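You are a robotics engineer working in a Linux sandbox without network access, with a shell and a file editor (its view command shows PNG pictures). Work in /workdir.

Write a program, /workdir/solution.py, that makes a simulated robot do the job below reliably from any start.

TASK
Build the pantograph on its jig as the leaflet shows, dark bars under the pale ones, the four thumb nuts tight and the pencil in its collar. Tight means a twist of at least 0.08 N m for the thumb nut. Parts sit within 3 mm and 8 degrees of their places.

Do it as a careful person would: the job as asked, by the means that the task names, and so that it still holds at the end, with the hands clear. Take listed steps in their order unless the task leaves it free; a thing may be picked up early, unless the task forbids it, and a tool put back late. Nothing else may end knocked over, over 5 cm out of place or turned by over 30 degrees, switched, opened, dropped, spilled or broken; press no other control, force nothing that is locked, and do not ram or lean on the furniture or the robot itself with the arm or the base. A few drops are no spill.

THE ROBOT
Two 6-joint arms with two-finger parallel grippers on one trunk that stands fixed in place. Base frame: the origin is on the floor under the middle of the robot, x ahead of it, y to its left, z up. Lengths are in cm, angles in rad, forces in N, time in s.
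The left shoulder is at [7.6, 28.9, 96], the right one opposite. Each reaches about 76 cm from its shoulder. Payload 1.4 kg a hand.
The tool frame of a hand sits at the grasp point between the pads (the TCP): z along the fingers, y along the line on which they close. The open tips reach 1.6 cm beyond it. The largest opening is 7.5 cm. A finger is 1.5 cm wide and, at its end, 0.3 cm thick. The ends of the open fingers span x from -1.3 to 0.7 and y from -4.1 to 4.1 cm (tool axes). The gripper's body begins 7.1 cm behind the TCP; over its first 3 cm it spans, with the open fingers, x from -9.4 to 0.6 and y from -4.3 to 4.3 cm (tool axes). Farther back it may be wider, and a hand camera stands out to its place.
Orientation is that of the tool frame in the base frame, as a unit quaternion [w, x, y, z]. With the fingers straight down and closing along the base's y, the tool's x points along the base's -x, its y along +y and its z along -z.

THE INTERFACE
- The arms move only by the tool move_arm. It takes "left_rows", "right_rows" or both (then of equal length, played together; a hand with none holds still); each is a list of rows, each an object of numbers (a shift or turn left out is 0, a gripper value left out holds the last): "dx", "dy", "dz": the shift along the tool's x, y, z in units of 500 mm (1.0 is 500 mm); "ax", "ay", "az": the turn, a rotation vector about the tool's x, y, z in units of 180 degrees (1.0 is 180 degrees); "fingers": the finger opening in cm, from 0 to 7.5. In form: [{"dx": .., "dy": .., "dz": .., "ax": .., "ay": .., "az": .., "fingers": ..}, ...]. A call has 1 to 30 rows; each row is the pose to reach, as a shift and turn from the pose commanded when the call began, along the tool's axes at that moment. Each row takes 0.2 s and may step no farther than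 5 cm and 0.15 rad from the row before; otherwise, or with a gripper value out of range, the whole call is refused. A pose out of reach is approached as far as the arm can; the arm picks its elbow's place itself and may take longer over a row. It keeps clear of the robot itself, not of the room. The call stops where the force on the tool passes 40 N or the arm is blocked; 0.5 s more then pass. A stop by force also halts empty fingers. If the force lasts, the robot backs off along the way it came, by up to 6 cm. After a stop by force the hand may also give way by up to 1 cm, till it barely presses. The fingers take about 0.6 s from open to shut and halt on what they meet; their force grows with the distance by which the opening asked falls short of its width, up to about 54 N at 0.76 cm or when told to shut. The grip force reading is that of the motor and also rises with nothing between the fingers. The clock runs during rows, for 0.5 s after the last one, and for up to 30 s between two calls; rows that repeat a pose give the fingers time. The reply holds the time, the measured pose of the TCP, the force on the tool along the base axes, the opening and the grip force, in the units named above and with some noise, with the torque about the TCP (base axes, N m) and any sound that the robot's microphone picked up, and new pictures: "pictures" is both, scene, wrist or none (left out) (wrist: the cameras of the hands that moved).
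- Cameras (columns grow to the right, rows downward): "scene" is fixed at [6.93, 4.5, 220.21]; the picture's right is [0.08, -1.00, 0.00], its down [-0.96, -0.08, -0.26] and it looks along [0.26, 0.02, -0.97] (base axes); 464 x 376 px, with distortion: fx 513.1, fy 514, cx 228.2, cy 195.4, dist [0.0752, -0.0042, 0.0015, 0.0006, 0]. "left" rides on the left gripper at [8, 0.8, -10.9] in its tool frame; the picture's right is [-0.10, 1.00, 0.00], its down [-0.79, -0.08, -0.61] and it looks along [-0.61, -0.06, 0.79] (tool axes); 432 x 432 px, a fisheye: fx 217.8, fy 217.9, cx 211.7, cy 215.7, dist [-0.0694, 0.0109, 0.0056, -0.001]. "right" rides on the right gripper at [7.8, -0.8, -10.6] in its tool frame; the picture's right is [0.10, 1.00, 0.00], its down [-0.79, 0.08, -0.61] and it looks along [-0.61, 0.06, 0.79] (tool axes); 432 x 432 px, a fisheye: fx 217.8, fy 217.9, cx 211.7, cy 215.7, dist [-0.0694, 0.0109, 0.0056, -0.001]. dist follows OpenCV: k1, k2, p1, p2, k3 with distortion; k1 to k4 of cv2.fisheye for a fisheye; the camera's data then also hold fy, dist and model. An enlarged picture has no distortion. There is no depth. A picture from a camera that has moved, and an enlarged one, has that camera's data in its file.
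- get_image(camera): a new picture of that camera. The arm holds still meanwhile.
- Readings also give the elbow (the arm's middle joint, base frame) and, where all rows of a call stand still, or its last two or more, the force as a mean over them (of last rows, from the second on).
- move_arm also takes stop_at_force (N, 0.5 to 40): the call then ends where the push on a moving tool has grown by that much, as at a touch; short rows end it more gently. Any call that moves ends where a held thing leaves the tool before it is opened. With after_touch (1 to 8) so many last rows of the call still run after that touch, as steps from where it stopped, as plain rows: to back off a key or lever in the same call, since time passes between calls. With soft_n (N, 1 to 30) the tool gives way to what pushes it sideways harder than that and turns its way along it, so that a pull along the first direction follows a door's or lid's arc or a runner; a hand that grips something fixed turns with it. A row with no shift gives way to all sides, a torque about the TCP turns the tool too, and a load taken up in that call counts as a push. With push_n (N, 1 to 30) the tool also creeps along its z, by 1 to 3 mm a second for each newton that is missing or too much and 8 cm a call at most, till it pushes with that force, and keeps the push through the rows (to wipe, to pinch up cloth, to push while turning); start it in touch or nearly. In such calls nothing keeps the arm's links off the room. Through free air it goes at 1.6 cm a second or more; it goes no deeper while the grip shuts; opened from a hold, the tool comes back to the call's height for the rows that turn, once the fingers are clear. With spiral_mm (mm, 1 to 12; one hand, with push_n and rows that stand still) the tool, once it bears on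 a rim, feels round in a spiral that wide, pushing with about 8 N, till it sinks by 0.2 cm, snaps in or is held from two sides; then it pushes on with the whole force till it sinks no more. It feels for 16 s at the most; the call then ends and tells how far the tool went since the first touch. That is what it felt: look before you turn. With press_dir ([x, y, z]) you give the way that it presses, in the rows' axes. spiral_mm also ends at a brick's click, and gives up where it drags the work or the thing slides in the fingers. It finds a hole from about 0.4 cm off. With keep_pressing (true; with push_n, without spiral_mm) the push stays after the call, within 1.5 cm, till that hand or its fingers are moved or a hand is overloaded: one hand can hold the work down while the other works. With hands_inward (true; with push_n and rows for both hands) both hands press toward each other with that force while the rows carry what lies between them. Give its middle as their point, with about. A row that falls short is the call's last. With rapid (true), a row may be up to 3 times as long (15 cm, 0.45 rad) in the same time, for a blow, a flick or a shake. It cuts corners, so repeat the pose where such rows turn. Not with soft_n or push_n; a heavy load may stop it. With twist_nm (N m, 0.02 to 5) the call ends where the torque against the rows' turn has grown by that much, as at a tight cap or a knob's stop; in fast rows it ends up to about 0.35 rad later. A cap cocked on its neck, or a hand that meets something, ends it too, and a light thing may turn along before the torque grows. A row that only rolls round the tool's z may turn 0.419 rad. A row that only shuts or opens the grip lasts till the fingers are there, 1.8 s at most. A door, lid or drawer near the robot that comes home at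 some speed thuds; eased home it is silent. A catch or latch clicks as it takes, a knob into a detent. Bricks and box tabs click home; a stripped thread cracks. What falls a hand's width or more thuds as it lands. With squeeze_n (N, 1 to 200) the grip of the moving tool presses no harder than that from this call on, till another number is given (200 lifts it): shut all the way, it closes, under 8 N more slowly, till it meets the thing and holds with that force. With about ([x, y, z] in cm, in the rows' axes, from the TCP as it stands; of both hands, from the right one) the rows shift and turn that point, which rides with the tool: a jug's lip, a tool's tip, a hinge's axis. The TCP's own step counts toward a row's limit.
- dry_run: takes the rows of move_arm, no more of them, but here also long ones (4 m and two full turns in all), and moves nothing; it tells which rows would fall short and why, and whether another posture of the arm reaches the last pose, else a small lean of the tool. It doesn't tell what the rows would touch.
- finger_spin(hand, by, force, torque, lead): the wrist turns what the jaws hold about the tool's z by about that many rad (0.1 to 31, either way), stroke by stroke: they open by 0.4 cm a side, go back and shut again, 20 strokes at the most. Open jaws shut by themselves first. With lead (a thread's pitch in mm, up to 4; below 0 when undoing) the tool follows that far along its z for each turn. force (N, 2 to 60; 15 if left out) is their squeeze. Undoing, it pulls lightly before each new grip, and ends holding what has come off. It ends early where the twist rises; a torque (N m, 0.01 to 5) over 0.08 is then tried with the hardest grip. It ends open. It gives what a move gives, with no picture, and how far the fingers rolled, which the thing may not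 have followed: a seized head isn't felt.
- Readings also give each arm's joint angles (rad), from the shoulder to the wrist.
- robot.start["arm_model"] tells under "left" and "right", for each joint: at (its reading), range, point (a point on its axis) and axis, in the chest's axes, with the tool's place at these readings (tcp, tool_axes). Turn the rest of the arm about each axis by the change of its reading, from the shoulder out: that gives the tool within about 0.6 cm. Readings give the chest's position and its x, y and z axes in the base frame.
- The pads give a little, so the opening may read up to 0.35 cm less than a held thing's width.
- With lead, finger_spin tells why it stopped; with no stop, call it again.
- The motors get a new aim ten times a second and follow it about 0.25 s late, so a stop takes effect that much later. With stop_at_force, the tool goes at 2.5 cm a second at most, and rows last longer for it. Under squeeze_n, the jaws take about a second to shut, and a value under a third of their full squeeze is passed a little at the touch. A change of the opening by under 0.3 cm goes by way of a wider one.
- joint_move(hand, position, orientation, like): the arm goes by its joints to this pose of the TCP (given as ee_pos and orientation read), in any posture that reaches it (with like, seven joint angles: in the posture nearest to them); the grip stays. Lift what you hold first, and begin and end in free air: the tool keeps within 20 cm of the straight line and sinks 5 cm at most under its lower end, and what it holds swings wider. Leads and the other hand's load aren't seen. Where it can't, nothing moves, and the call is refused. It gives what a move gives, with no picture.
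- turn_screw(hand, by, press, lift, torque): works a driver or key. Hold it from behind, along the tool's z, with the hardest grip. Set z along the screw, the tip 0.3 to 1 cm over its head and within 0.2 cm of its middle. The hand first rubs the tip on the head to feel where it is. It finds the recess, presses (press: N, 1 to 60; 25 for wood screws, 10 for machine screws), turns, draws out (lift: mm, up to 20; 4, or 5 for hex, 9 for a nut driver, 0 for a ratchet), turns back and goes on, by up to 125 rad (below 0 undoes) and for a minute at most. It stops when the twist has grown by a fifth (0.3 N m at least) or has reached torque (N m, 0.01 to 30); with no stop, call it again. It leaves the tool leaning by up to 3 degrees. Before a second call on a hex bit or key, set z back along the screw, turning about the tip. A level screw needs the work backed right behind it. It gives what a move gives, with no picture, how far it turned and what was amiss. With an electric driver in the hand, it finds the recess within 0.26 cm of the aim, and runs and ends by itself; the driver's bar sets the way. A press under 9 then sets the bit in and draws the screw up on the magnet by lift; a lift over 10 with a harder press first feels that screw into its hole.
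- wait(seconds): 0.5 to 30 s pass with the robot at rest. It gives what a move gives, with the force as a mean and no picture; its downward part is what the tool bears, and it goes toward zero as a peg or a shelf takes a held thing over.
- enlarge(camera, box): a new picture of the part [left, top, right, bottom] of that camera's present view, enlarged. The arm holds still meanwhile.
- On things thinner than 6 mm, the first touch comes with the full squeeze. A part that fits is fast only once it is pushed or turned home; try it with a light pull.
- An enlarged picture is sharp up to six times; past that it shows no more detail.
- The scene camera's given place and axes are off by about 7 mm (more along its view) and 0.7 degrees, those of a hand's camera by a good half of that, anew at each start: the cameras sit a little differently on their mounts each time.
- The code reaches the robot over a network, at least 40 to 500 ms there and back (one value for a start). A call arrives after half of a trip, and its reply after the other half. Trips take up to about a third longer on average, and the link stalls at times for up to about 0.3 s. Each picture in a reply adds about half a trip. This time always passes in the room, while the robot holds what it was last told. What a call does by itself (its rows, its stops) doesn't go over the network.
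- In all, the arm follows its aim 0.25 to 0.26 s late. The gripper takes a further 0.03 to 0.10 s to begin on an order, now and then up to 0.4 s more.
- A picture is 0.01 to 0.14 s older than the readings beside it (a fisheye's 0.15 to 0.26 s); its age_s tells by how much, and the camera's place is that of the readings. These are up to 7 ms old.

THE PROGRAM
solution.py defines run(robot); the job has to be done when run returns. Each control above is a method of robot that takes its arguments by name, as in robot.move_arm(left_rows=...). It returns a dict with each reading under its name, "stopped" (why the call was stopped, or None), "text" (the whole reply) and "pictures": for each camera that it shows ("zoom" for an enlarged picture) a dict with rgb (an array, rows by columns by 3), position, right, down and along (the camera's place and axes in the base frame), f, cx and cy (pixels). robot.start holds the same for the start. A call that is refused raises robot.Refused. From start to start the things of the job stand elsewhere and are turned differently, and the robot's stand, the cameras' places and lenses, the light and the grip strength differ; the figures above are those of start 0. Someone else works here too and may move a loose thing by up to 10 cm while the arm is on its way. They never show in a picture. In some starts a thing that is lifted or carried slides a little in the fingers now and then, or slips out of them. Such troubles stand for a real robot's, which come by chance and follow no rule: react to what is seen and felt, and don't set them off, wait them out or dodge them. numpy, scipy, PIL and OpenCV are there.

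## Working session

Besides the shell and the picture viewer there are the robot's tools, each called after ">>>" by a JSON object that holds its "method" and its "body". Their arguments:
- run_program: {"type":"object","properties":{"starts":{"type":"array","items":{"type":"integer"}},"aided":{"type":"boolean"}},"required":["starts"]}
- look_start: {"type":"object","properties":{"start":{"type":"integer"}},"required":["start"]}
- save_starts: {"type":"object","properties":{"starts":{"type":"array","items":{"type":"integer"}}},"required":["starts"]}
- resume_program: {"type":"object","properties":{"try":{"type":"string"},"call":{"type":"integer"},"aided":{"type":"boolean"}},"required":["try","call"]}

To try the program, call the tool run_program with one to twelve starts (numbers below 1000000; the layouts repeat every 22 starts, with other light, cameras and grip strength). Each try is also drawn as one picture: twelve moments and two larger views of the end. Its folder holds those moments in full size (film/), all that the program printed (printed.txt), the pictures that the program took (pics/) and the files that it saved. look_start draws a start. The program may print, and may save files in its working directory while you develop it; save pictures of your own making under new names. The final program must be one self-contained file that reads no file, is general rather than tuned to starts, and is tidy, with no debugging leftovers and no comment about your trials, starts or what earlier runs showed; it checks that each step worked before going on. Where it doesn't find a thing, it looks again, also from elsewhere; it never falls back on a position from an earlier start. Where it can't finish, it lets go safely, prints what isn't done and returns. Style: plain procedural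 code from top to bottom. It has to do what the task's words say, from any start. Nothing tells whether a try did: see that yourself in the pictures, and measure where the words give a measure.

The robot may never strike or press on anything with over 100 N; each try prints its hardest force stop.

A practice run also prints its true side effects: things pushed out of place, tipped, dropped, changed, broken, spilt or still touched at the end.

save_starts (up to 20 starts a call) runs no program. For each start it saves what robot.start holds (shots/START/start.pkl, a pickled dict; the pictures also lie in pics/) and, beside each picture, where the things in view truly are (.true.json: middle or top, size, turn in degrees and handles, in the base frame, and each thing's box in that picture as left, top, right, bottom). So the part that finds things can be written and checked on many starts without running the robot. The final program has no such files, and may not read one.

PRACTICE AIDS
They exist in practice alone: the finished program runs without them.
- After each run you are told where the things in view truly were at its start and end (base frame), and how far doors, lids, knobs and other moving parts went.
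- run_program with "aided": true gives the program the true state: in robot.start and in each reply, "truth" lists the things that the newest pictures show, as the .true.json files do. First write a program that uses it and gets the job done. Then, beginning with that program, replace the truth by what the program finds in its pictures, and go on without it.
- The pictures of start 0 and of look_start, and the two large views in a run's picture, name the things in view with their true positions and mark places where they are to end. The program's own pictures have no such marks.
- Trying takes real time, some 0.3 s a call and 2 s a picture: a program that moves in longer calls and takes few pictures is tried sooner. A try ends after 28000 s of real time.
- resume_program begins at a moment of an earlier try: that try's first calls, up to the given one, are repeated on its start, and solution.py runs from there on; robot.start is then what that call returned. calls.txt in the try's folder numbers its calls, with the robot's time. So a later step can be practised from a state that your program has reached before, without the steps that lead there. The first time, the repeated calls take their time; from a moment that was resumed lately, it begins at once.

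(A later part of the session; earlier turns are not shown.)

```bash
cd /workdir; ls runs/027_start37; cut -c1-220 runs/027_start37/say.txt | sed -n 1,200p | grep -n -E 'nut|TROUBLE|PLAN' | head -60
```

```text
calls.txt
film
film.png
log.pkl
pics
printed.txt
say.txt
solution.py
26:[36 60s]   obs l nut 0   met [0.74] d [0.02 0.12 0.29] [ 0.1 -0.1 -0.1] chi 1.2 at [ 56.05 -18.51  74.  ]
27:[36 60s] ident l nut 0 | nut True [ 56.  -18.2  75. ] [0.74 0.63 0.62] [ 56.1 -18.5  74. ] [72.  0.] ([55.7, -18.5], [74.0, 75.4], 18.0, 0)
28:[37 60s]   obs l nut 1   met [0.7] d [-0.   -0.1   0.11] [-0.  -0.  -0.1] chi 0.6 at [40.85  0.91 74.  ]
29:[37 60s] ident l nut 1 | nut True [40.8  1.  75. ] [0.7  0.57 0.55] [40.8  0.9 74. ] [72.  0.] ([40.6, 0.7], [74.0, 75.4], 139.0, 0)
33:[42 81s]   obs r nut 2   met [0.78] d [-0.02 -0.13  0.15] [ 0.1 -0.   0.1] chi 0.8 at [ 73.26 -18.03  74.  ]
34:[42 81s] ident r nut 2 | nut True [ 73. -18.  75.] [0.78 0.61 0.6 ] [ 73.3 -18.   74. ] [72.  0.] ([72.7, -18.4], [74.0, 75.4], 59.0, 0)
35:[43 81s]   obs r nut 3   met [0.81] d [ 0.09 -0.    0.28] [0.  0.  0.5] chi 1.2 at [ 71.02 -23.16  74.  ]
36:[43 81s] ident r nut 3 | nut True [ 70.8 -23.2  75. ] [0.81 0.62 0.6 ] [ 71.  -23.2  74. ] [72.  0.] ([70.5, -23.5], [74.0, 75.4], 66.0, 0)
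50:[58 98s] PLAN nut 2 ('nut 2', 'right', 17) 4.9 1.3 53.0 53.0 False
52:[62 129s]   obs r nut 2   met [0.85 0.85 0.85] d [-0.    0.05  0.02] [ 0.2  0.1 -0.2] chi 0.5 at [ 73.27 -17.79  74.  ]
53:[64 132s]   obs r nut 2 UNSEEN  met [0.08 0.07 0.09] d [ 0.08 -0.12  0.37] [-0.4  0.1 -0. ] chi 1.4 at [ 73.27 -17.79  74.  ]
54:[64 132s] TROUBLE nut 2 isn't where it was
57:[74 158s]   obs r nut 2   met [0.72] d [-0.05  0.22  0.37] [0.2 0.  0.4] chi 1.3 at [ 67.34 -16.26  74.  ]
58:[74 158s] ident r nut 2 | nut True [ 67.2 -16.2  75. ] [0.72 0.58 0.55] [ 67.3 -16.3  74. ] [108.   0.] ([66.8, -16.8], [74.0, 75.4], 58.0, 0)
59:[74 158s] PLAN nut 2 ('nut 2', 'left', 0) inf inf 0.0 0.0 True
61:[78 170s]   obs l nut 1   met [0.68 0.69 0.69] d [0.08 0.14 0.22] [-0.1  0.  -1.1] chi 1.2 at [40.83  1.   74.  ]
62:[80 174s]   obs l nut 1   met [0.71 0.72 0.72] d [-0.07 -0.    0.18] [-0.1 -0.  -0.1] chi 1.7 at [40.91  0.9  74.  ]
63:[82 176s]   obs l nut 1   met [0.75 0.74 0.75] d [0.08 0.06 0.08] [ 0.  -0.   0.1] chi 0.8 at [40.9   0.9  74.01]
65:[86 182s]   obs l nut 1   met [0.75 0.77 0.76] d [0.05 0.07 0.09] [-0.1 -0.3 -0.1] chi 0.8 at [40.59  1.28 76.34]
68:[89 188s]   obs l nut 1   met [0.73 0.72 0.73] d [0.03 0.05 0.05] [ 0.1 -0.1 -0. ] chi 0.5 at [37.15  0.55 78.63]
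70:[95 197s]   obs l nut 1  STRAY2 met [0.12 0.16 0.55] d [ 0.27  0.63 -0.79] [2.4 6.9 5.4] chi 1.6 at [37.91  1.4  74.58]
74:[104 215s]   obs l nut 1   met [0.68] d [0.16 0.16 0.31] [ 0.   0.  -0.6] chi 1.1 at [37.68  0.72 74.  ]
75:[104 215s] ident l nut 1 | nut True [37.8  0.8 75. ] [0.68 0.51 0.51] [37.7  0.7 74. ] [107.   0.] ([37.4, 0.6], [74.0, 75.4], 87.0, 0)
76:[104 215s] PLAN nut 1 ('nut 1', 'left', 1) 0.3 0.0 8.0 8.0 True
78:[107 221s]   obs l nut 1   met [0.68 0.68 0.66] d [0.08 0.08 0.18] [-0.1  0.1  0.5] chi 1.2 at [37.69  0.69 74.  ]
79:[109 224s]   obs l nut 1   met [0.67 0.69 0.68] d [0.03 0.08 0.11] [-0.2 -0.   0.3] chi 2.0 at [37.63  0.78 74.  ]
80:[111 227s]   obs l nut 1   met [0.71 0.72 0.72] d [ 0.11 -0.09  0.04] [0.3 0.  0.4] chi 3.5 at [37.7   0.69 74.  ]
82:[115 233s]   obs l nut 1   met [0.65 0.66 0.66] d [0.07 0.04 0.11] [ 0.3 -0.1  0. ] chi 0.9 at [37.61  0.92 76.6 ]
85:[118 235s]   obs l nut 1   met [0.65 0.67 0.66] d [0.08 0.04 0.1 ] [ 0.1 -0.   0. ] chi 0.8 at [36.36  0.31 77.78]
87:[124 244s]   obs l nut 1   met [0.71 0.71 0.71] d [ 0.08 -0.05  0.06] [0.  0.1 0. ] chi 0.9 at [37.07  0.06 74.  ]
```

```bash
cd /workdir; cat src/00_head.py src/45_move.py src/50_look.py
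```

```text
"""Builds the pantograph on its jig."""
import functools
import itertools
import time
from collections import Counter

import cv2
import numpy as np
from numpy.linalg import inv, norm
from scipy.linalg import block_diag
from scipy.spatial import ConvexHull
from scipy.spatial.transform import Rotation

TABLE = 74.0                      # height of the table top
PITCH = 11.2                      # from hole to hole in a bar
BOARD, SOCKET_FLOOR = 2.0, 1.2    # heights on the jig, above the table
BLOCK, STUD = 2.4, 4.55           # heights on a post
BAR = 0.6                         # thickness of a bar
NUT = 1.4                         # height of a nut
NUT_LOOSE, NUT_TIGHT = 5.4, 4.8   # its underside above the table, before and after it is screwed down
THREAD = 0.1                      # its way in one turn
PENCIL = 8.5                      # length of the pencil
POINTS = {name: np.array([7.8 * i, 8.037 * j + 0.5]) for name, (i, j) in dict(
    anchor=(-2, -1), left=(-1, 0), apex=(0, 1), right=(1, 0), ring=(2, -1), base=(0, -1)).items()}
SOCKETS = ("apex", "left", "right", "base")
BARS = {"long dark bar": ("anchor", "left", "apex"), "short dark bar": ("base", "right"),
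        "short pale bar": ("left", "base"), "long pale bar": ("apex", "right", "ring")}
STEPS = ([("post", (point,)) for point in SOCKETS] + list(BARS.items())
         + [("nut", (point,)) for point in SOCKETS] + [("pencil", ("ring",))])
WIDTHS = {"post": 1.6, "nut": 2.2, "pencil": 0.75, **dict.fromkeys(BARS, 2.0)}

# Colours, as logarithms of their ratios to the table's.
WOOD, DARK_WOOD = np.log([1.06, 0.93, 0.73]), np.log([0.60, 0.44, 0.40])
BLACK, STEEL = np.log([0.25, 0.24, 0.25]), np.log([0.72, 0.70, 0.68])
BRASS, RED = np.log([0.80, 0.62, 0.24]), np.log([0.90, 0.32, 0.25])


class Mishap(Exception):
    """A step didn't work as it should."""


def expect(condition, trouble):
    if not condition:
        raise Mishap(trouble)


# ---------------------------------------------------------------- moving

FRICTION = np.radians([0.46, 1.2, 1.0, 0.85, 0.78, 0.85])    # by this much each joint trails its aim,
STRETCHED = np.radians([-0.13, 0.55, -0.2, 0, 0, 0])         # by this much more with the arm stretched out,
SAG = np.radians([0, 0.25, 0.2, 0, 0, 0])                    # and by this much the weight pulls it on
PLAY = np.radians([0.16, 0.1, 0.02, 0.17, 0.17, 0.2])        # how far a link trails its motor
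JUMP = np.radians([0.12, 0.3, 0.3, 0.12, 0.1, 0.15])         # how inexact a small step of each joint is


def row_to(start, T, fingers):
    step = untwist(inv(start) @ T) / [50, 50, 50, np.pi, np.pi, np.pi]
    row = dict(zip(("dx", "dy", "dz", "ax", "ay", "az"), map(float, step)))
    return row if fingers is None else dict(row, fingers=float(np.clip(fingers, 0, 7.5)))


def send(hand, aims, **options):
    """Plays a list of (joint aims, finger opening or None), one row each unless a step is too long."""
    arm, rows = arms[hand], []
    last, longest = arm["aim"], 3 if options.get("rapid") else 1
    for q, fingers in aims:
        q = bent(q)
        poses = [chain(last + (q - last) * k / 4)[0] for k in range(5)]
        steps = np.array([difference(b, a) for a, b in zip(poses, poses[1:])]) * 4 / longest
        count = 1 + int(max(norm(steps[:, :3], axis=1).max() / 4.5, norm(steps[:, 3:], axis=1).max() / 0.14))
        rows += [(aim, chain(aim)[0], fingers) for aim in np.linspace(last, q, count + 1)[1:]]
        last = q
    cell["pictures"].clear()
    while rows:
        start = chain(arm["aim"])[0]
        count = len(list(itertools.takewhile(lambda row: norm(difference(row[1], start)[3:]) < 2.7, rows[:30])))
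        part, rows = rows[:count], rows[count:]
        options[hand + "_rows"] = [row_to(start, T, fingers) for _, T, fingers in part]
        reply = cell["robot"].move_arm(**options)
        arm.update(aim=part[-1][0], driven=True)
        take_readings(reply)
        if reply["stopped"] or "out of reach" in reply["text"]:
            foreseen = "twist_nm" in options if reply["stopped"] else arm["adrift"]
            arm.update(aim=arm["joints"], adrift=True)
            expect(foreseen, reply["stopped"] or "a pose is out of reach")
            break
        if abs(arm["aim"] - arm["joints"]).max() > 0.22 and not arm["adrift"]:
            arm["adrift"] = True
            raise Mishap("the arm hasn't followed")
    return reply


def aim_anew(hand):
    """After a stop the robot's aim isn't known and the elbow may be overstretched; this mends both, in free air."""
    arm = arms[hand]
    if arm["adrift"]:
        q = bent(arm["joints"], 0.7)
        T = arm["base"] @ chain(q)[0]
        x, y, z, w = Rotation.from_matrix(T[:3, :3]).as_quat().tolist()
        reply = cell["robot"].joint_move(hand=hand, position=T[:3, 3].tolist(), orientation=[w, x, y, z],
                                         like=np.insert(mirrored(hand, q), 2, 0).tolist())
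        arm.update(aim=q, adrift=False)
        take_readings(reply)
        if reply["stopped"]:
            arm.update(aim=arm["joints"], adrift=True)


def follow(hand, path, fingers=None, touching=False, **options):
    """Leads the joints along a path of readings, aiming ahead of it by their friction.

    In free air, what they fall short at the end tells the friction for the next time.
    """
    arm, aims = arms[hand], []
    side = np.sign(arm["side"])
    for last, q in zip(path, path[1:]):
        moves = abs(q - last) > 3e-4
        turns = moves & (np.sign(q - last) != side)
        side = np.where(moves, np.sign(q - last), side)
        friction = side * np.where(side > 0, *arm["friction"]) * (FRICTION + STRETCHED * ramp(chain(q)[2][1], 7.5, 13))
        if not aims or (abs(q - last) * turns).max() > 0.01:
            aims.append((last - SAG + friction * np.where(moves, 0.85, 0.3), fingers))
        aims.append((q - SAG + friction * np.where(moves, 1, 0.3), fingers))
    reply = send(hand, aims + aims[-1:] * 2 + [(path[-1] - SAG + 0.3 * friction, fingers)], **options)
    if not touching and not arm["adrift"]:
        short = np.clip(side * moves * (path[-1] - arm["joints"]) / FRICTION, -0.7, 0.7)
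        arm["friction"] = np.clip(arm["friction"] + 0.45 * short * [side > 0, side < 0],
                                  [0.3, 0.6, 0.3, 0.3, 0.3, 0.3], 2.1)
    return reply


def through(hand, poses):
    """The joints' readings as the tool passes through some poses, without the first."""
    plain = np.array([joints_for(hand, T) for T in poses])
    return [joints_for(hand, T, side) for T, side in zip(poses[1:], np.sign(np.diff(plain, axis=0)))]


def straight(hand, start, end, step):
    change = difference(end, start)
    count = 1 + int(max(norm(change[:3]) / step, norm(change[3:]) / 0.1))
    return through(hand, [displaced(start, change * k / count) for k in range(count + 1)])


def glide(hand, *poses, step=1.5, **options):
    """Moves the tool through some poses on straight lines."""
    path = [arms[hand]["joints"]]
    for start, end in zip((where(hand),) + poses, poses):
        path += straight(hand, start, end, step)
    return follow(hand, path, **options)


def shut(hand, force):
    send(hand, [(arms[hand]["aim"], 0)] * 2, squeeze_n=force)


def release(hand, opening):
    """Takes the strain out of the arm, then opens the fingers."""
    q = arms[hand]["joints"] - SAG
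    send(hand, [(q, None), (q, opening)])


def raised(T, height):
    return shift(0, 0, height) @ T


def miss(hand, goal, point):
    """The shift of a point (tool frame) and the turn that would bring the tool to a pose; and each joint's share."""
    T = where(hand)
    twists = adjoint(shift(*-apply(T, point)) @ where(hand + " base")) @ chain(arms[hand]["joints"])[1]
    return difference(goal @ shift(*point), T @ shift(*point)), twists


def home_in(hand, goal, point, tolerance, above=0.0, tries=8):
    """Nudges the fewest joints till the tool has a pose. Tells how many tolerances it is still off.

    With above, it stays that much higher, at the place from which the shoulder alone lowers it to the pose.
    """
    arm = arms[hand]
    tolerance = np.r_[tolerance[:3], np.radians(tolerance[3:])]
    for attempt in range(tries + 1):
        error, J = miss(hand, goal, point)
        weigh = np.eye(6)
        if above:
            weigh[[0, 1, 3, 4], 2] = -J[[0, 1, 3, 4], 1] / J[2, 1]
        error, J = (weigh @ error + [0, 0, above, 0, 0, 0]) / tolerance, weigh @ J / tolerance[:, None]
        best, change = error @ error - 0.3, None
        for chosen in itertools.product((0, 1), repeat=6):
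            step = np.linalg.lstsq(J * chosen, error, rcond=1e-9)[0] * chosen
            cost = norm(error - J @ step) ** 2 + norm(J * chosen * JUMP) ** 2 * 0.4
            if cost < best and abs(step[:4]).max() < 0.2:
                best, change = cost, step
        if abs(error).max() < 1 or change is None or attempt == tries:
            break
        change += (change != 0) * (arm["side"] - np.sign(change)) * arm["errors"][12:18]
        follow(hand, [arm["joints"], arm["joints"] + change])
    return abs(error).max()


def lower_by_shoulder(hand, depth):
    """Lowers the tool while friction keeps all other joints just where they are."""
    arm, lever = arms[hand], -miss(hand, where(hand), (0, 0, 1))[1][2, 1]
    end = aim = arm["joints"][1] + depth / lever
    for _ in range(3):
        q = arm["joints"]
        follow(hand, list(np.linspace(q, np.r_[q[0], aim, q[2:]], 4)), touching=True)
        if (end - arm["joints"][1]) * lever < 0.2:
            break
        aim += min(end - arm["joints"][1], 0.01)


def rock(hand):
    """Rocks the wrist while the shoulder presses lightly, so that a part slides off the edge it has met."""
    middle = arms[hand]["aim"] + FRICTION * [0, 0.95, 0, 0, 0, 0]
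    swing = (FRICTION + np.radians(1.3)) * [0, 0, 0, 1, 1, 1]
    rates = 2 * np.pi / np.array([1, 1, 1, 6, 4, 9])
    send(hand, [(middle + swing * np.sin(rates * k) * min(1, k / 5, (18 - k) / 6), None) for k in range(19)])


# ---------------------------------------------------------------- looking

SEEN, SEEN_IN_HAND = 0.35, 0.25    # the share of a thing's edges that must be met for it to count as seen


def shape_of(name):
    kind = things[name]["kind"]
    if kind == "hand":
        return hand_shape(round(arms[name]["opening"], 2))
    return SHAPES.get("held post" if kind == "post" and things[name]["carrier"] in arms else kind)


def picture(hand, box=None):
    """What a hand's camera sees, or a box of that enlarged, once the arm has come to rest."""
    if not cell["pictures"]:
        time.sleep(0.25)
    if (hand, box) not in cell["pictures"]:
        robot = cell["robot"]
        reply = robot.enlarge(camera=hand, box=list(box)) if box else robot.get_image(camera=hand)
        cell["pictures"][hand, box] = reply["pictures"]["zoom" if box else hand]
    return cell["pictures"][hand, box]


def close_up(hand, place, radius):
    """An enlarged picture round a place in the base frame, in a list that is empty if it is out of view."""
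    lens = cell["robot"].start["pictures"][hand]
    point = apply(inv(where(hand + " camera")), place)
    pixel, size = project(lens, point), np.array(lens["rgb"].shape[1::-1])
    if point[2] < 1 or not in_picture(lens, pixel):
        return []
    half = np.clip(lens["f"] * radius / norm(point) / size[0], 1 / 12, 1 / 4) * size
    middle = np.clip(pixel, half, size - half)
    return [picture(hand, tuple(np.r_[middle - half, middle + half].astype(int).tolist()))]


def match(hand, name, pics, moved=0.0):
    """Fits a thing to pictures. Gives the share of its edges that are met, and what could be learnt."""
    frame, H = relation(name, hand + " camera")
    view = unit(frame[:3, 3]) @ frame[:3, :3]
    noise = spread(0.012, 0.012, 0.012, 0.1, 0.1, 0.05)
    if things[name]["kind"] in ("jig", *BARS):
        noise[:3, :3] += np.outer(view, view) * (0.003 * norm(frame[:3, 3])) ** 2
    else:
        noise += block_diag(np.outer(view, view) * (0.01 * norm(frame[:3, 3])) ** 2, np.eye(3) * 0.007 ** 2)
    before = H @ cell["doubt"] @ H.T + noise + moved
    to_camera = inv(where(hand + " camera"))
    others = [(shape_of(body), to_camera @ where(body)) for body in things if body != name and shape_of(body)]
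    found, after, met = fit(pics, frame, [(shape_of(name), pose())], others, before) if pics else (frame, before, 0.0)
    return met, (H, before, untwist(inv(frame) @ found), after)


def at_pads(name, hand, doubt):
    """A covariance given along the tool's axes between the fingertips, in a part's frame."""
    to_part = adjoint(where(hand, name) @ shift(0, 0, 1.2))
    return to_part @ doubt @ to_part.T


def stray(name):
    """The doubt about a thing that may have slid in the fingers, sit high on the jig or have been nudged."""
    thing = things[name]
    if thing["carrier"] in arms:
        return at_pads(name, thing["carrier"], spread(0.15, 0.01, 0.15, 0.3, 3, 0.3))
    if thing["carrier"] == "jig":
        return spread(0.04, 0.04, 0.25, 1.5, 1.5, 0.5)
    if name == "jig":
        return spread(0.2, 0.2, 0.01, 0.02, 0.02, 0.7)
    return along_axes(where(name), spread(0.2, 0.2, 0.03, 0.5, 0.5, 3))


def observe(hand, name, pics, strays=(0, 1, 4)):
    """Learns a thing's pose from pictures, allowing that it has moved if it fits clearly better so. Is it seen?"""
    fits = []
    for size in strays:
        moved = stray(name) * size ** 2
        met, lesson = match(hand, name, pics, moved)
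        surprise = lesson[2] @ inv(lesson[1]) @ lesson[2]
        fits.append((met - 0.09 * len(fits) - 0.004 * max(surprise - 20, 0), moved, lesson))
    score, moved, lesson = max(fits, key=lambda option: option[0])
    seen = score > (SEEN_IN_HAND if things[name]["carrier"] in arms else SEEN)
    if seen:
        loosen(name, moved)
        learn(*lesson)
    return seen


def pictures_of(hand, name):
    """The pictures that show a thing best from where a hand is."""
    kind = things[name]["kind"]
    if kind == "jig":
        return [picture(hand)] + close_up(hand, where(name)[:3, 3], 16)
    if kind in BARS:
        near = np.clip(where(hand, name)[0, 3], -PITCH / 2, PITCH / 2) * (len(BARS[kind]) > 2)
        return [picture(hand)] + close_up(hand, apply(where(name), (near, 0, BAR)), 8)
    height, radius = {"post": (2.2, 3.2), "nut": (0.8, 2.6)}.get(kind, (4.5, 5.5))
    return close_up(hand, apply(where(name), (0, 0, height)), radius)


def look_at(hand, name, **options):
    return observe(hand, name, pictures_of(hand, name), **options)


def check_ends(hand, name):
    """A bar also fits a tick off, or end for end; close-ups of its ends settle that. Was the belief right?"""
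    half = PITCH * (len(BARS[name]) - 1) / 2
    pics = [pic for x in (-half, half) for pic in close_up(hand, apply(where(name), (x, 0, 1)), 3.5)]
    options, shares = [upright((ticks * PITCH / 6, 0, 0), yaw) for yaw in (0, np.pi)[:3 - len(turns_of(name))]
                       for ticks in (0, -1, 1)], []
    for T in options:
        recast(name, T)
        shares.append(match(hand, name, pics, spread(0.2, 0.1, 0.2, 1, 1, 0.5))[0] - 0.06 * bool(shares))
        recast(name, inv(T))
    say('ends', name, len(pics), np.round(shares, 2))
    recast(name, options[np.argmax(shares)])
    if np.argmax(shares):
        loosen(name, spread(0.3, 0.2, 0.3, 1, 1.5, 1))
        observe(hand, name, pics + [picture(hand)])
    return not np.argmax(shares)


def look_round(hand, point=None):
    """Takes the hand's bearings from the jig, with a close-up of one point, and notes where the table is bare."""
    pics = close_up(hand, apply(where("jig"), [*POINTS[point], BOARD]), 3.5) if point else []
    seen = observe(hand, "jig", [picture(hand)] + pics)
    if seen:
        maps, weight = from_above(hand, TABLE)
        cell["table"] += [maps["table"] * weight, weight]
    return seen
```

```bash
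cd /workdir; cat src/70_work.py src/90_run.py
```

```text
# ---------------------------------------------------------------- picking and placing

def grips_well(hand, width):
    return -min(0.45, 0.6 * width) < arms[hand]["opening"] - width < 0.15


def keep_in_sight(hand, name):
    if not look_at(hand, name):
        forget(name)
        raise Mishap(name + " isn't where it was")


def pick(hand, name, grip, cost):
    kind = things[name]["kind"]
    park(other(hand))
    travel(hand, backed(hand, where(name) @ grip, 8), WIDTHS[kind] + 1.5)
    look_round(hand)
    keep_in_sight(hand, name)
    expect(check_ends(hand, name) if kind in BARS else check_rest(hand, name), name + " lies otherwise than it seemed")
    expect(stance_cost(hand, where(name) @ grip, WIDTHS[kind] + 1.4, surroundings(name, where(name))) < cost + 45,
           name + " can't be taken this way")
    glide(hand, raised(where(name) @ grip, {"post": 3.6, "pencil": 3.0}.get(kind, 2.2)))
    keep_in_sight(hand, name)
    glide(hand, raised(where(name) @ grip, 0.1), step=0.7)
    look_at(hand, name)
    home_in(hand, where(name) @ grip, (0, 0, 1.2), (0.18, 0.18, 0.12, 2, 2, 3), tries=4)
    shut(hand, 200)
    expect(grips_well(hand, 0.6 if by_stud(kind, grip) else WIDTHS[kind]), name + " isn't in the fingers")
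    hand_over(name, hand, at_pads(name, hand, spread(0.07, 0.3, 0.04, 3, 0.7, 5)))
    tell(name, hand, inv(grip), at_pads(name, hand, spread(9, 0.06, 9, 0.7, 90, 1)))
    arms[hand].update(holds=name, tries=0)
    glide(hand, raised(where(hand), 5 if kind == "pencil" else 3), step=1.0, touching=True)
    expect(arms[hand]["opening"] > 0.25, name + " has slipped out")
    look_at(hand, name)


def withdraw(hand):
    glide(hand, raised(where(hand), 2), backed(hand, where(hand), 5))
    aim_anew(hand)
    look_round(hand)


def let_go(hand):
    release(hand, WIDTHS[things[arms[hand]["holds"]]["kind"]] + 1.4)
    arms[hand]["holds"] = None


def lay_down(hand, place=None):
    """Sets down what a hand holds at a place or, if that doesn't suit, wherever there is room."""
    name = arms[hand]["holds"]
    kind, maps, options = things[name]["kind"], surroundings(name, pose()), []
    elsewhere = itertools.islice(resting_places(name, RESTS[kind][:2]), 250)
    for T in itertools.chain([] if place is None else [place], elsewhere):
        cost, turn = best_stance(hand, kind, T, where(hand, name), maps)
        options.append((cost, T @ turn))
        if cost < (np.inf if T is place else 15):
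            break
    cost, T = min(options, key=lambda option: option[0], default=(np.inf, None))
    expect(np.isfinite(cost), "no room to set down " + name)
    park(other(hand))
    travel(hand, backed(hand, T @ where(hand, name), 4))
    look_round(hand)
    look_at(hand, name)
    glide(hand, raised(T @ where(hand, name), 1.0))
    glide(hand, raised(T @ where(hand, name), -0.3), step=0.4, touching=True)
    hand_over(name, None, along_axes(T, spread(0.1, 0.1, 0.2, 3, 3, 2)))
    tell(name, None, T, along_axes(T, spread(9, 9, 0.02, 0.2, 0.2, 90)))
    let_go(hand)
    withdraw(hand)
    keep_in_sight(hand, name)


def drag(name):
    """Slides a part that can't be gripped where it lies into the open, with the shut fingertips on top of it."""
    hand, touch, way = plan_drag(name)
    park(other(hand))
    travel(hand, backed(hand, where(name) @ touch, 6), 3)
    look_round(hand)
    keep_in_sight(hand, name)
    glide(hand, raised(where(name) @ touch, 2))
    keep_in_sight(hand, name)
    T = where(name) @ touch
    glide(hand, raised(T, 0.5), step=0.3, fingers=0)
    home_in(hand, raised(T, 0.5), (0, 0, 1.2), (0.18, 0.18, 0.2, 3, 3, 5), tries=3)
    lower_by_shoulder(hand, where(hand)[2, 3] - T[2, 3] + 0.7)
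    pressed = raised(where(hand), -0.3 - 1.6 * (norm(T[:2, 3] - arms[hand]["base"][:2, 3]) / 70) ** 2)
    glide(hand, pressed, shift(*way) @ pressed, step=0.4, touching=True)
    withdraw(hand)


def shift_block(name):
    """Slides the pencil's block a little aside if it stands between a part and the arm. Tells whether it did."""
    if not {"block", "pencil"} <= set(things) - {name}:
        return False
    place = where(name)[:3, 3]
    hand = nearer_hand(place)
    line = upright(place, bearing(hand, place))
    beyond, beside, _ = apply(inv(line), where("block")[:3, 3])
    offset = 3.5 * np.sign(beside - cell["block_offset"] @ line[:3, 1]) * line[:3, 1]
    way = shift(*(offset - cell["block_offset"]))
    maps = [relief(["block", "pencil"], margin, place[0]) for margin in (0.25, 1.0)]

    def at(tilt, height=0.0):
        return pinch(where("block")[:3, 3] + [0, 0, 2.4 + height], bearing(hand, where("block")[:3, 3]), tilt)

    cost, tilt = min((stance_cost(hand, at(tilt), 6.2, maps) + stance_cost(hand, way @ at(tilt), 6.2, maps), tilt)
                     for tilt in TILTS)
    free = maps[0][map_cells(apply(way @ where("block"), circle(2.2, 0)))].max() < TABLE + 0.1
    if not (-16 < beyond < 0 and abs(beside) < 6 and norm(way[:3, 3]) > 2 and cost < 25 and free):
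        return False
    park(other(hand))
    travel(hand, at(tilt, 8), 6.2)
    for height in (2.5, 0):
        expect(look_at(hand, "block"), "the pencil's block isn't where it was")
        glide(hand, at(tilt, height), step=1.0)
    home_in(hand, at(tilt), (0, 0, 1.2), (0.3, 0.3, 0.3, 3, 3, 4), tries=3)
    shut(hand, 20)
    expect(grips_well(hand, 4.4), "the pencil's block isn't in the fingers")
    cell["block_offset"] = offset
    glide(hand, way @ where(hand), step=0.4, touching=True)
    say('BLOCK', way[:3, 3], state(hand))
    release(hand, 6.2)
    glide(hand, raised(where(hand), 8))
    forget("pencil")
    search(cell.pop("last_seen"), lambda: "pencil" in things)
    return True


# ---------------------------------------------------------------- mounting

def seat_of(kind, points):
    """A part's place on the jig; for a nut, where it rests on its thread."""
    a, b = POINTS[points[0]], POINTS[points[-1]]
    heights = {"post": SOCKET_FLOOR, "nut": NUT_LOOSE, "pencil": BOARD}
    height = heights.get(kind, SOCKET_FLOOR + BLOCK + BAR * ("pale" in kind))
    return upright([*(a + b) / 2, height], np.arctan2(*(b - a)[::-1]))


def off_seat(name, points):
    """How far, at the most, a part is beside and above its seat."""
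    kind = things[name]["kind"]
    holes = np.array([[(k - (len(points) - 1) / 2) * PITCH, 0, 0] for k in range(len(points))])
    T, seat = where(name, "jig"), seat_of(kind, points)
    off = apply(T, holes * np.sign(T[:3, 0] @ seat[:3, 0])) - apply(seat, holes)
    return norm(off[:, :2], axis=1).max(), off[:, 2].max()


def studs_under(kind, points):
    return [] if kind == "post" else [cell["mounted"]["post", (point,)] for point in points if point in SOCKETS]


def entry(kind, points, seat):
    """The pose of a part where it just begins to go into its seat (a pose on the jig), or over its studs."""
    T = where("jig") @ seat
    if kind == "post":
        return raised(T, BOARD - SOCKET_FLOOR - 0.03)
    if kind == "pencil":
        return pose(T[:3, :3], apply(where("long pale bar"), (PITCH, 0, 1.5)))
    tops = np.array([apply(where(post), (0, 0, STUD)) for post in studs_under(kind, points)])
    places = apply(where("jig"), [[*POINTS[point], 0] for point in points if point in SOCKETS])
    a, b = tops[-1] - tops[0], places[-1] - places[0]
    turn = np.arctan2(np.cross(b, a)[2], a @ b)
    return upright(tops.mean(0), turn) @ shift(*-places.mean(0)[:2], -T[2, 3]) @ T


def insert(hand, name, points, seat):
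    """Brings a held part into its seat; where it meets an edge, it is rocked, or lifted and set in anew."""
    kind, studs = things[name]["kind"], studs_under(things[name]["kind"], points)
    tolerance, above, stages, play = {
        "post": ((0.06, 0.06, 0.15, 1.5, 1.5, 2), 0.45, (0,), 0.3),
        "nut": ((0.06, 0.06, 0.15, 1.5, 1.5, 20), 0.35, (0,), 0.2),
        "pencil": ((0.1, 0.1, 0.2, 1, 1, 20), 0.9, (2.2, 0.6), 0.4)}.get(
        kind, ((0.05, 0.05, 0.15, 1.0, 1.0, 0.45), 0.4, (1.0, 0), 0.4))
    middle = np.mean([POINTS[point] for point in points if point in SOCKETS or kind == "pencil"], 0)
    middle = apply(inv(seat), [*middle, seat[2, 3]])
    socket = points[0] if kind == "post" else None
    outward = upright((0, 0, 0), bearing(hand, (where("jig") @ seat)[:3, 3]))

    def goal(aside=(0, 0)):
        return shift(*apply(outward, [*aside, 0])) @ entry(kind, points, seat) @ where(hand, name)

    def sinks(aside, height):
        depth = entry(kind, points, seat)[2, 3] - (where("jig") @ seat)[2, 3] - height
        glide(hand, raised(goal(aside), -depth - 0.35), step=0.3, touching=True)
        say('stage', height, np.round(off_seat(name, points), 2), state(hand))
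        if off_seat(name, points)[1] > height + 0.7 * play:
            rock(hand)
        if height == stages[-1]:
            loosen("jig", 0.02 * stray("jig"))
            look_round(hand)
            if kind in BARS:
                look_at(hand, name)
        beside, over = off_seat(name, points)
        say('sunk', height, np.round([beside, over], 2), state(hand), truth_near(kind, where(name)[:3, 3]))
        return beside < 0.45 and over < height + play

    travel(hand, backed(hand, goal(), 3.5))
    for aside in ((0, 0), (-0.05, 0), (0.1, 0), (0, 0.1), (0, -0.1), (-0.15, 0)):
        loosen(name, 0.04 * stray(name))
        expect(look_round(hand, socket), "the jig isn't where it was")
        expect(look_at(hand, name), name + " has moved in the fingers")
        for post in studs:
            loosen(post, spread(0.02, 0.02, 0.01, 0.5, 0.5, 1))
            look_at(hand, post, strays=(0,))
        if kind == "pencil":
            observe(hand, "long pale bar", close_up(hand, entry(kind, points, seat)[:3, 3], 4), (0,))
        expect(leeway(joints_for(hand, goal())) > -0.08, "the seat is out of reach with this grip")
        glide(hand, raised(goal(aside), above + 1.0))
        glide(hand, raised(goal(aside), above + 0.1), step=0.5)
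        look_round(hand, socket)
        if kind in BARS:
            look_at(hand, name)
        for _ in range(3):
            before = arms[hand]["aim"]
            home_in(hand, goal(aside), apply(where(name, hand), middle), tolerance, above, 5)
            if before is arms[hand]["aim"]:
                break
            look_round(hand)
        lower_by_shoulder(hand, apply(where(name), middle)[2] - entry(kind, points, seat)[2, 3] + 0.3)
        say('lowered', aside, difference(where(name), entry(kind, points, seat)), state(hand))
        if all(sinks(aside, height) for height in stages):
            return
        glide(hand, raised(where(hand), goal()[2, 3] + above + 1.0 - where(hand)[2, 3]), backed(hand, goal(), 3.5),
              step=0.5, touching=True)
    raise Mishap(name + " doesn't go in")


def confirm(hand, step):
    """Checks, if need be from further places, that a mounted part sits in its seat; if not, it counts as loose."""
    name, seen = cell["mounted"][step], False
    place = (where("jig") @ seat_of(*step))[:2, 3]
    for offset in (None, (0, 0), (-6, 14), (-6, -14)):
        if offset:
            hand = overlook(place + offset)
            look_round(hand)
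        if look_at(hand, name):
            seen = True
            beside, over = off_seat(name, step[1])
            say('confirm', name, np.round([beside, over], 2), truth_near(step[0], where(name)[:3, 3]))
            if beside < 0.45 and over < 0.4:
                return hand
    del cell["mounted"][step]
    if seen:
        hand_over(name, None, stray(name) / 4)
    else:
        forget(name)
    raise Mishap(name + " isn't in its seat")


def forget_all_near(place):
    """Drops the loose parts round a place from the belief, the nearest last, so that they get a closer look."""
    loose = [(norm(where(name)[:3, 3] - place), name) for name, thing in things.items()
             if thing["kind"] in WIDTHS and thing["carrier"] is None]
    for distance, name in sorted(loose, reverse=True):
        if distance < 12:
            forget(name)


def mount(step):
    """Takes a part one move further toward its seat."""
    kind, points = step
    seat = seat_of(kind, points)
    hand = next((hand for hand in HANDS if arms[hand]["holds"]), None)
    if hand is None:
        def loose():
            return [name for name, thing in things.items() if thing["kind"] == kind and thing["carrier"] is None]

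        search(where("jig")[:2, 3], loose)
        expect(loose(), f"no {kind} is to be seen")
        plans = [plan_move(name, where("jig") @ seat) for name in loose()]
        plan = min(plans, key=lambda plan: plan["cost"] - 20 * on_board(where(plan["name"])[:3, 3]))
        say('PLAN', step, plan['key'], round(plan['cost'], 1), 'tilt', np.degrees(lean(where(plan['name']) @ plan['grip'])).round(), plan['grip'][:3, 3], None if plan['stop'] is None else untwist(plan['stop']))
        hand, name, hopeless = plan["hand"], plan["name"], np.isinf(plan["cost"])
        cell["used"].update([name, plan["key"]])
        if plan["to_grip"] > 15 and shift_block(name):
            return None
        dragged = plan["to_grip"] > 45 and cell["used"][name] > (1 if hopeless else 3) and attempt(drag, name)
        if dragged or hopeless:
            forget_all_near(where(name)[:3, 3])
            raise Mishap(name + " couldn't be gripped where it lay")
        pick(hand, name, plan["grip"], plan["cost"])
        if plan["stop"] is not None:
            return lay_down(hand, plan["stop"])
    name, place = arms[hand]["holds"], where("jig") @ seat
    park(other(hand))
    cost, turn = best_stance(hand, kind, place, where(hand, name), surroundings(name, place))
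    arms[hand]["tries"] += 1
    if things[name]["kind"] != kind or not np.isfinite(cost) or (arms[hand]["tries"] > 2 and kind != "pencil"):
        return lay_down(hand)
    insert(hand, name, points, seat @ turn)
    let_go(hand)
    doubts = {"post": spread(0.04, 0.04, 0.01, 0.2, 0.2, 1.5), "nut": spread(0.06, 0.06, 0.05, 1, 1, 1),
              "pencil": spread(0.12, 0.12, 0.05, 1.5, 1.5, 1)}
    put(name, kind, "jig", seat @ turn, doubts.get(kind, spread(0.06, 0.06, 0.03, 0.5, 0.2, 0.3)))
    cell["mounted"][step] = name
    withdraw(hand)
    confirm(hand, step)


# ---------------------------------------------------------------- the nuts

FIRM = 0.23      # N m: a reading of the twist that is well over 0.08 even with the joints' friction taken off
ASTRIDE = 5.0    # the opening of the fingers between two strokes


def stroke_plan(name, post):
    """The hand, its tilt and the first and last yaw of the best stroke that it can turn a nut by."""
    place = where(name)[:2, 3]
    maps = [relief([name, post], 0.5)] * 2
    strokes = []
    for hand, tilt in itertools.product(HANDS, TILTS):
        yaws = bearing(hand, place) + np.radians(np.arange(120, -121, -4))
        poses = [pinch([*place, TABLE + NUT_TIGHT + 0.35], yaw, tilt) for yaw in yaws]
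        clear = [stance_cost(hand, T, ASTRIDE, maps) < 15 for T in poses]
        for bend, worth in ((0.2, 1.0), (0.05, 0.55)):
            free = [leeway(joints_for(hand, T) - [0, 0, bend, 0, 0, 0]) > 0.03 for T in poses]
            for usable, run in itertools.groupby(zip(np.logical_and(clear, free), yaws), lambda pair: pair[0]):
                run = [yaw for _, yaw in run]
                if usable and len(run) > 5:
                    strokes.append((worth * (run[0] - run[-1]) * (1 - 0.8 * abs(tilt)), hand, tilt, run[0], run[-1]))
    expect(strokes, name + " can't be turned where it is")
    return max(strokes)[1:]


def tighten(step):
    """Turns a nut stroke by stroke till it is down on the bar and resists, then tries it with twice the twist asked."""
    name = cell["mounted"][step]
    hand, tilt, first, last = stroke_plan(name, studs_under(*step)[0])
    say('strokes', hand, np.degrees([tilt, first, last]))

    def gap():
        return where(name, "jig")[2, 3] - NUT_TIGHT

    def at(yaw, height=0.0):
        return pinch([*where(name)[:2, 3], where("jig")[2, 3] + NUT_TIGHT + 0.55 + height], yaw, tilt)

    def approach():
        travel(hand, backed(hand, at(first), 4), ASTRIDE)
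        expect(look_round(hand) and look_at(hand, name), name + " isn't to be seen on its post")
        glide(hand, at(first, 1.8), at(first, 0.1), step=0.8)
        look_round(hand)
        look_at(hand, name)

    def swing(start, end, pace, dip, **options):
        yaws = np.linspace(start, end, 2 + int(abs(end - start) / pace))
        poses = [at(yaw, -dip * min(abs(yaw - start), 1)) for yaw in yaws]
        return follow(hand, [arms[hand]["joints"]] + through(hand, poses), rapid=True, **options)

    def turn(end, pace, squeeze, torque):
        """Grips, turns till a torque is reached, lets go and goes back. Tells how the stroke ended."""
        if norm(difference(at(first), where(hand))[:3]) > 1.5:
            approach()
        home_in(hand, at(first), (0, 0, 1.2), (0.25, 0.25, 0.2, 2.5, 2.5, 20), tries=3)
        shut(hand, squeeze)
        expect(grips_well(hand, WIDTHS["nut"]), name + " isn't between the fingers")
        reply = swing(first, end, min(pace, 0.22 / (1 + 1.2 * abs(tilt))), 0.15, touching=True, twist_nm=torque)
        held = grips_well(hand, WIDTHS["nut"])
        turned = (first - yaw_of(where(hand)[:, 1:]) + np.pi / 2 + 0.5) % (2 * np.pi) - 0.5
        say('turned', round(turned, 2), gap().round(2), difference(where(hand), at(first - turned))[:3].round(2), state(hand), reply[hand + '_ft_torque'], reply[hand + '_finger_force'], truth_near('nut', where(name)[:3, 3]))
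        release(hand, ASTRIDE)
        drop = np.clip(gap(), 0, THREAD * max(turned, 0) / (2 * np.pi))
        hand_over(name, "jig", spread(0.015, 0.015, drop / 2, 0.3, 0.3, 0), raised(where(name), -drop))
        loosen("jig", 0.005 * stray("jig"))
        if held and not reply["stopped"] and reply[hand + "_ft_torque"][2] < FIRM:
            swing(first - turned, first, 0.36 / (1 + 3 * abs(tilt)), 0)
            return "free"
        withdraw(hand)
        return "firm" if held and "torque" in (reply["stopped"] or "torque") else "slipped"

    park(other(hand))
    for stroke in range(int(55 / (first - last)) + 3):
        if stroke % 4 == 3:
            look_round(hand)
            look_at(hand, name)
        ending = turn(last, 0.22, 22, 0.2) if gap() > 0.3 else turn(last, 0.14, 38, 0.11)
        down = ending != "free" and gap() < 0.25
        tight = down and any(turn(max(first - 0.6, last), 0.11, 45, 0.16) == "firm" for _ in range(3))
        if tight:
            break
    else:
        withdraw(hand)
    confirm(hand, step)
    expect(tight and gap() < 0.3, name + " isn't tight yet")
    cell["tight"].add(name)


# ---------------------------------------------------------------- the job

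def calibrate(hand):
    """Looks at the fingers and the jig from three places, which tells the errors of an arm and its camera."""
    park(other(hand))
    away = where("jig")[:2, 3] - arms[hand]["base"][:2, 3]
    for reach, height, yaw, opening in ((-14, 18, 0, 6.0), (-8, 14, 0.7, 3.0), (-12, 13, -0.7, 4.5)):
        place = arms[hand]["base"][:2, 3] + unit(away) * np.clip(norm(away) + reach, 24, 56 + reach)
        travel(hand, pinch([*place, TABLE + height], np.arctan2(away[1], away[0]) + yaw, 0.2), opening)
        observe(hand, hand, close_up(hand, apply(where(hand), (0, 0, -1)), 2.5 + opening / 2), (0,))
        expect(look_round(hand) or look_at(hand, "jig") or yaw, "the jig isn't where it was")


def survey():
    for hand in HANDS:
        aim_anew(hand)
        glide(hand, parking(hand), step=4)
    find_jig(np.array([48.0, 0.0]))
    for hand in HANDS:
        calibrate(hand)
    search(where("jig")[:2, 3], lambda: not missing())


def clear_hands():
    """Sees what the hands still hold, and lifts them out of the work."""
    for hand, arm in arms.items():
        low = where(hand)[2, 3] < TABLE + 12
        if arm["holds"]:
            shut(hand, 200)
            if arm["opening"] < 0.25:
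                forget(arm["holds"])
                arm["holds"] = None
        elif low:
            release(hand, min(arm["opening"] + 1.4, max(arm["opening"], 3.8)))
        if low:
            glide(hand, raised(where(hand), 3), backed(hand, where(hand), 7), touching=True)
        attempt(aim_anew, hand)


def take_stock():
    """Checks from above where the jig is and that the uppermost parts on it are in place; seeks what was lost."""
    hand = overlook(where("jig")[:2, 3])
    if not look_at(hand, "jig"):
        hand = find_jig(where("jig")[:2, 3])
    for k, step in enumerate(STEPS):
        covered = any(set(step[1]) & set(later[1]) for later in STEPS[k + 1:] if later in cell["mounted"])
        if step in cell["mounted"] and not covered:
            hand = confirm(hand, step)
    if "last_seen" in cell:
        search(cell.pop("last_seen"), lambda: not missing())


def undone():
    return [step for step in STEPS if step not in cell["mounted"]
            or (step[0] == "nut" and cell["mounted"][step] not in cell["tight"])]


def attempt(action, *arguments):
    """Does something and tells whether it worked."""
    try:
        action(*arguments)
    except (Mishap, cell["robot"].Refused) as trouble:
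        print("Trouble:", str(trouble).split(";")[0])
        say("TROUBLE", trouble)
        return False
    return True


def build():
    tries = dict.fromkeys(STEPS, 0)
    while undone() and tries[undone()[0]] < 12:
        step = undone()[0]
        tries[step] += 1
        if not attempt(tighten if step in cell["mounted"] else mount, step) or not undone():
            any(attempt(clear_hands) and attempt(take_stock) for _ in range(4))


def run(robot):
    begin(robot)
    if any(attempt(survey) for _ in range(3)):
        build()
    for hand, arm in arms.items():
        if arm["holds"] and not attempt(lay_down, hand):
            attempt(clear_hands)
        attempt(park, hand)
    for kind, points in undone():
        print("Not done:", kind, "at", " and ".join(points))
```

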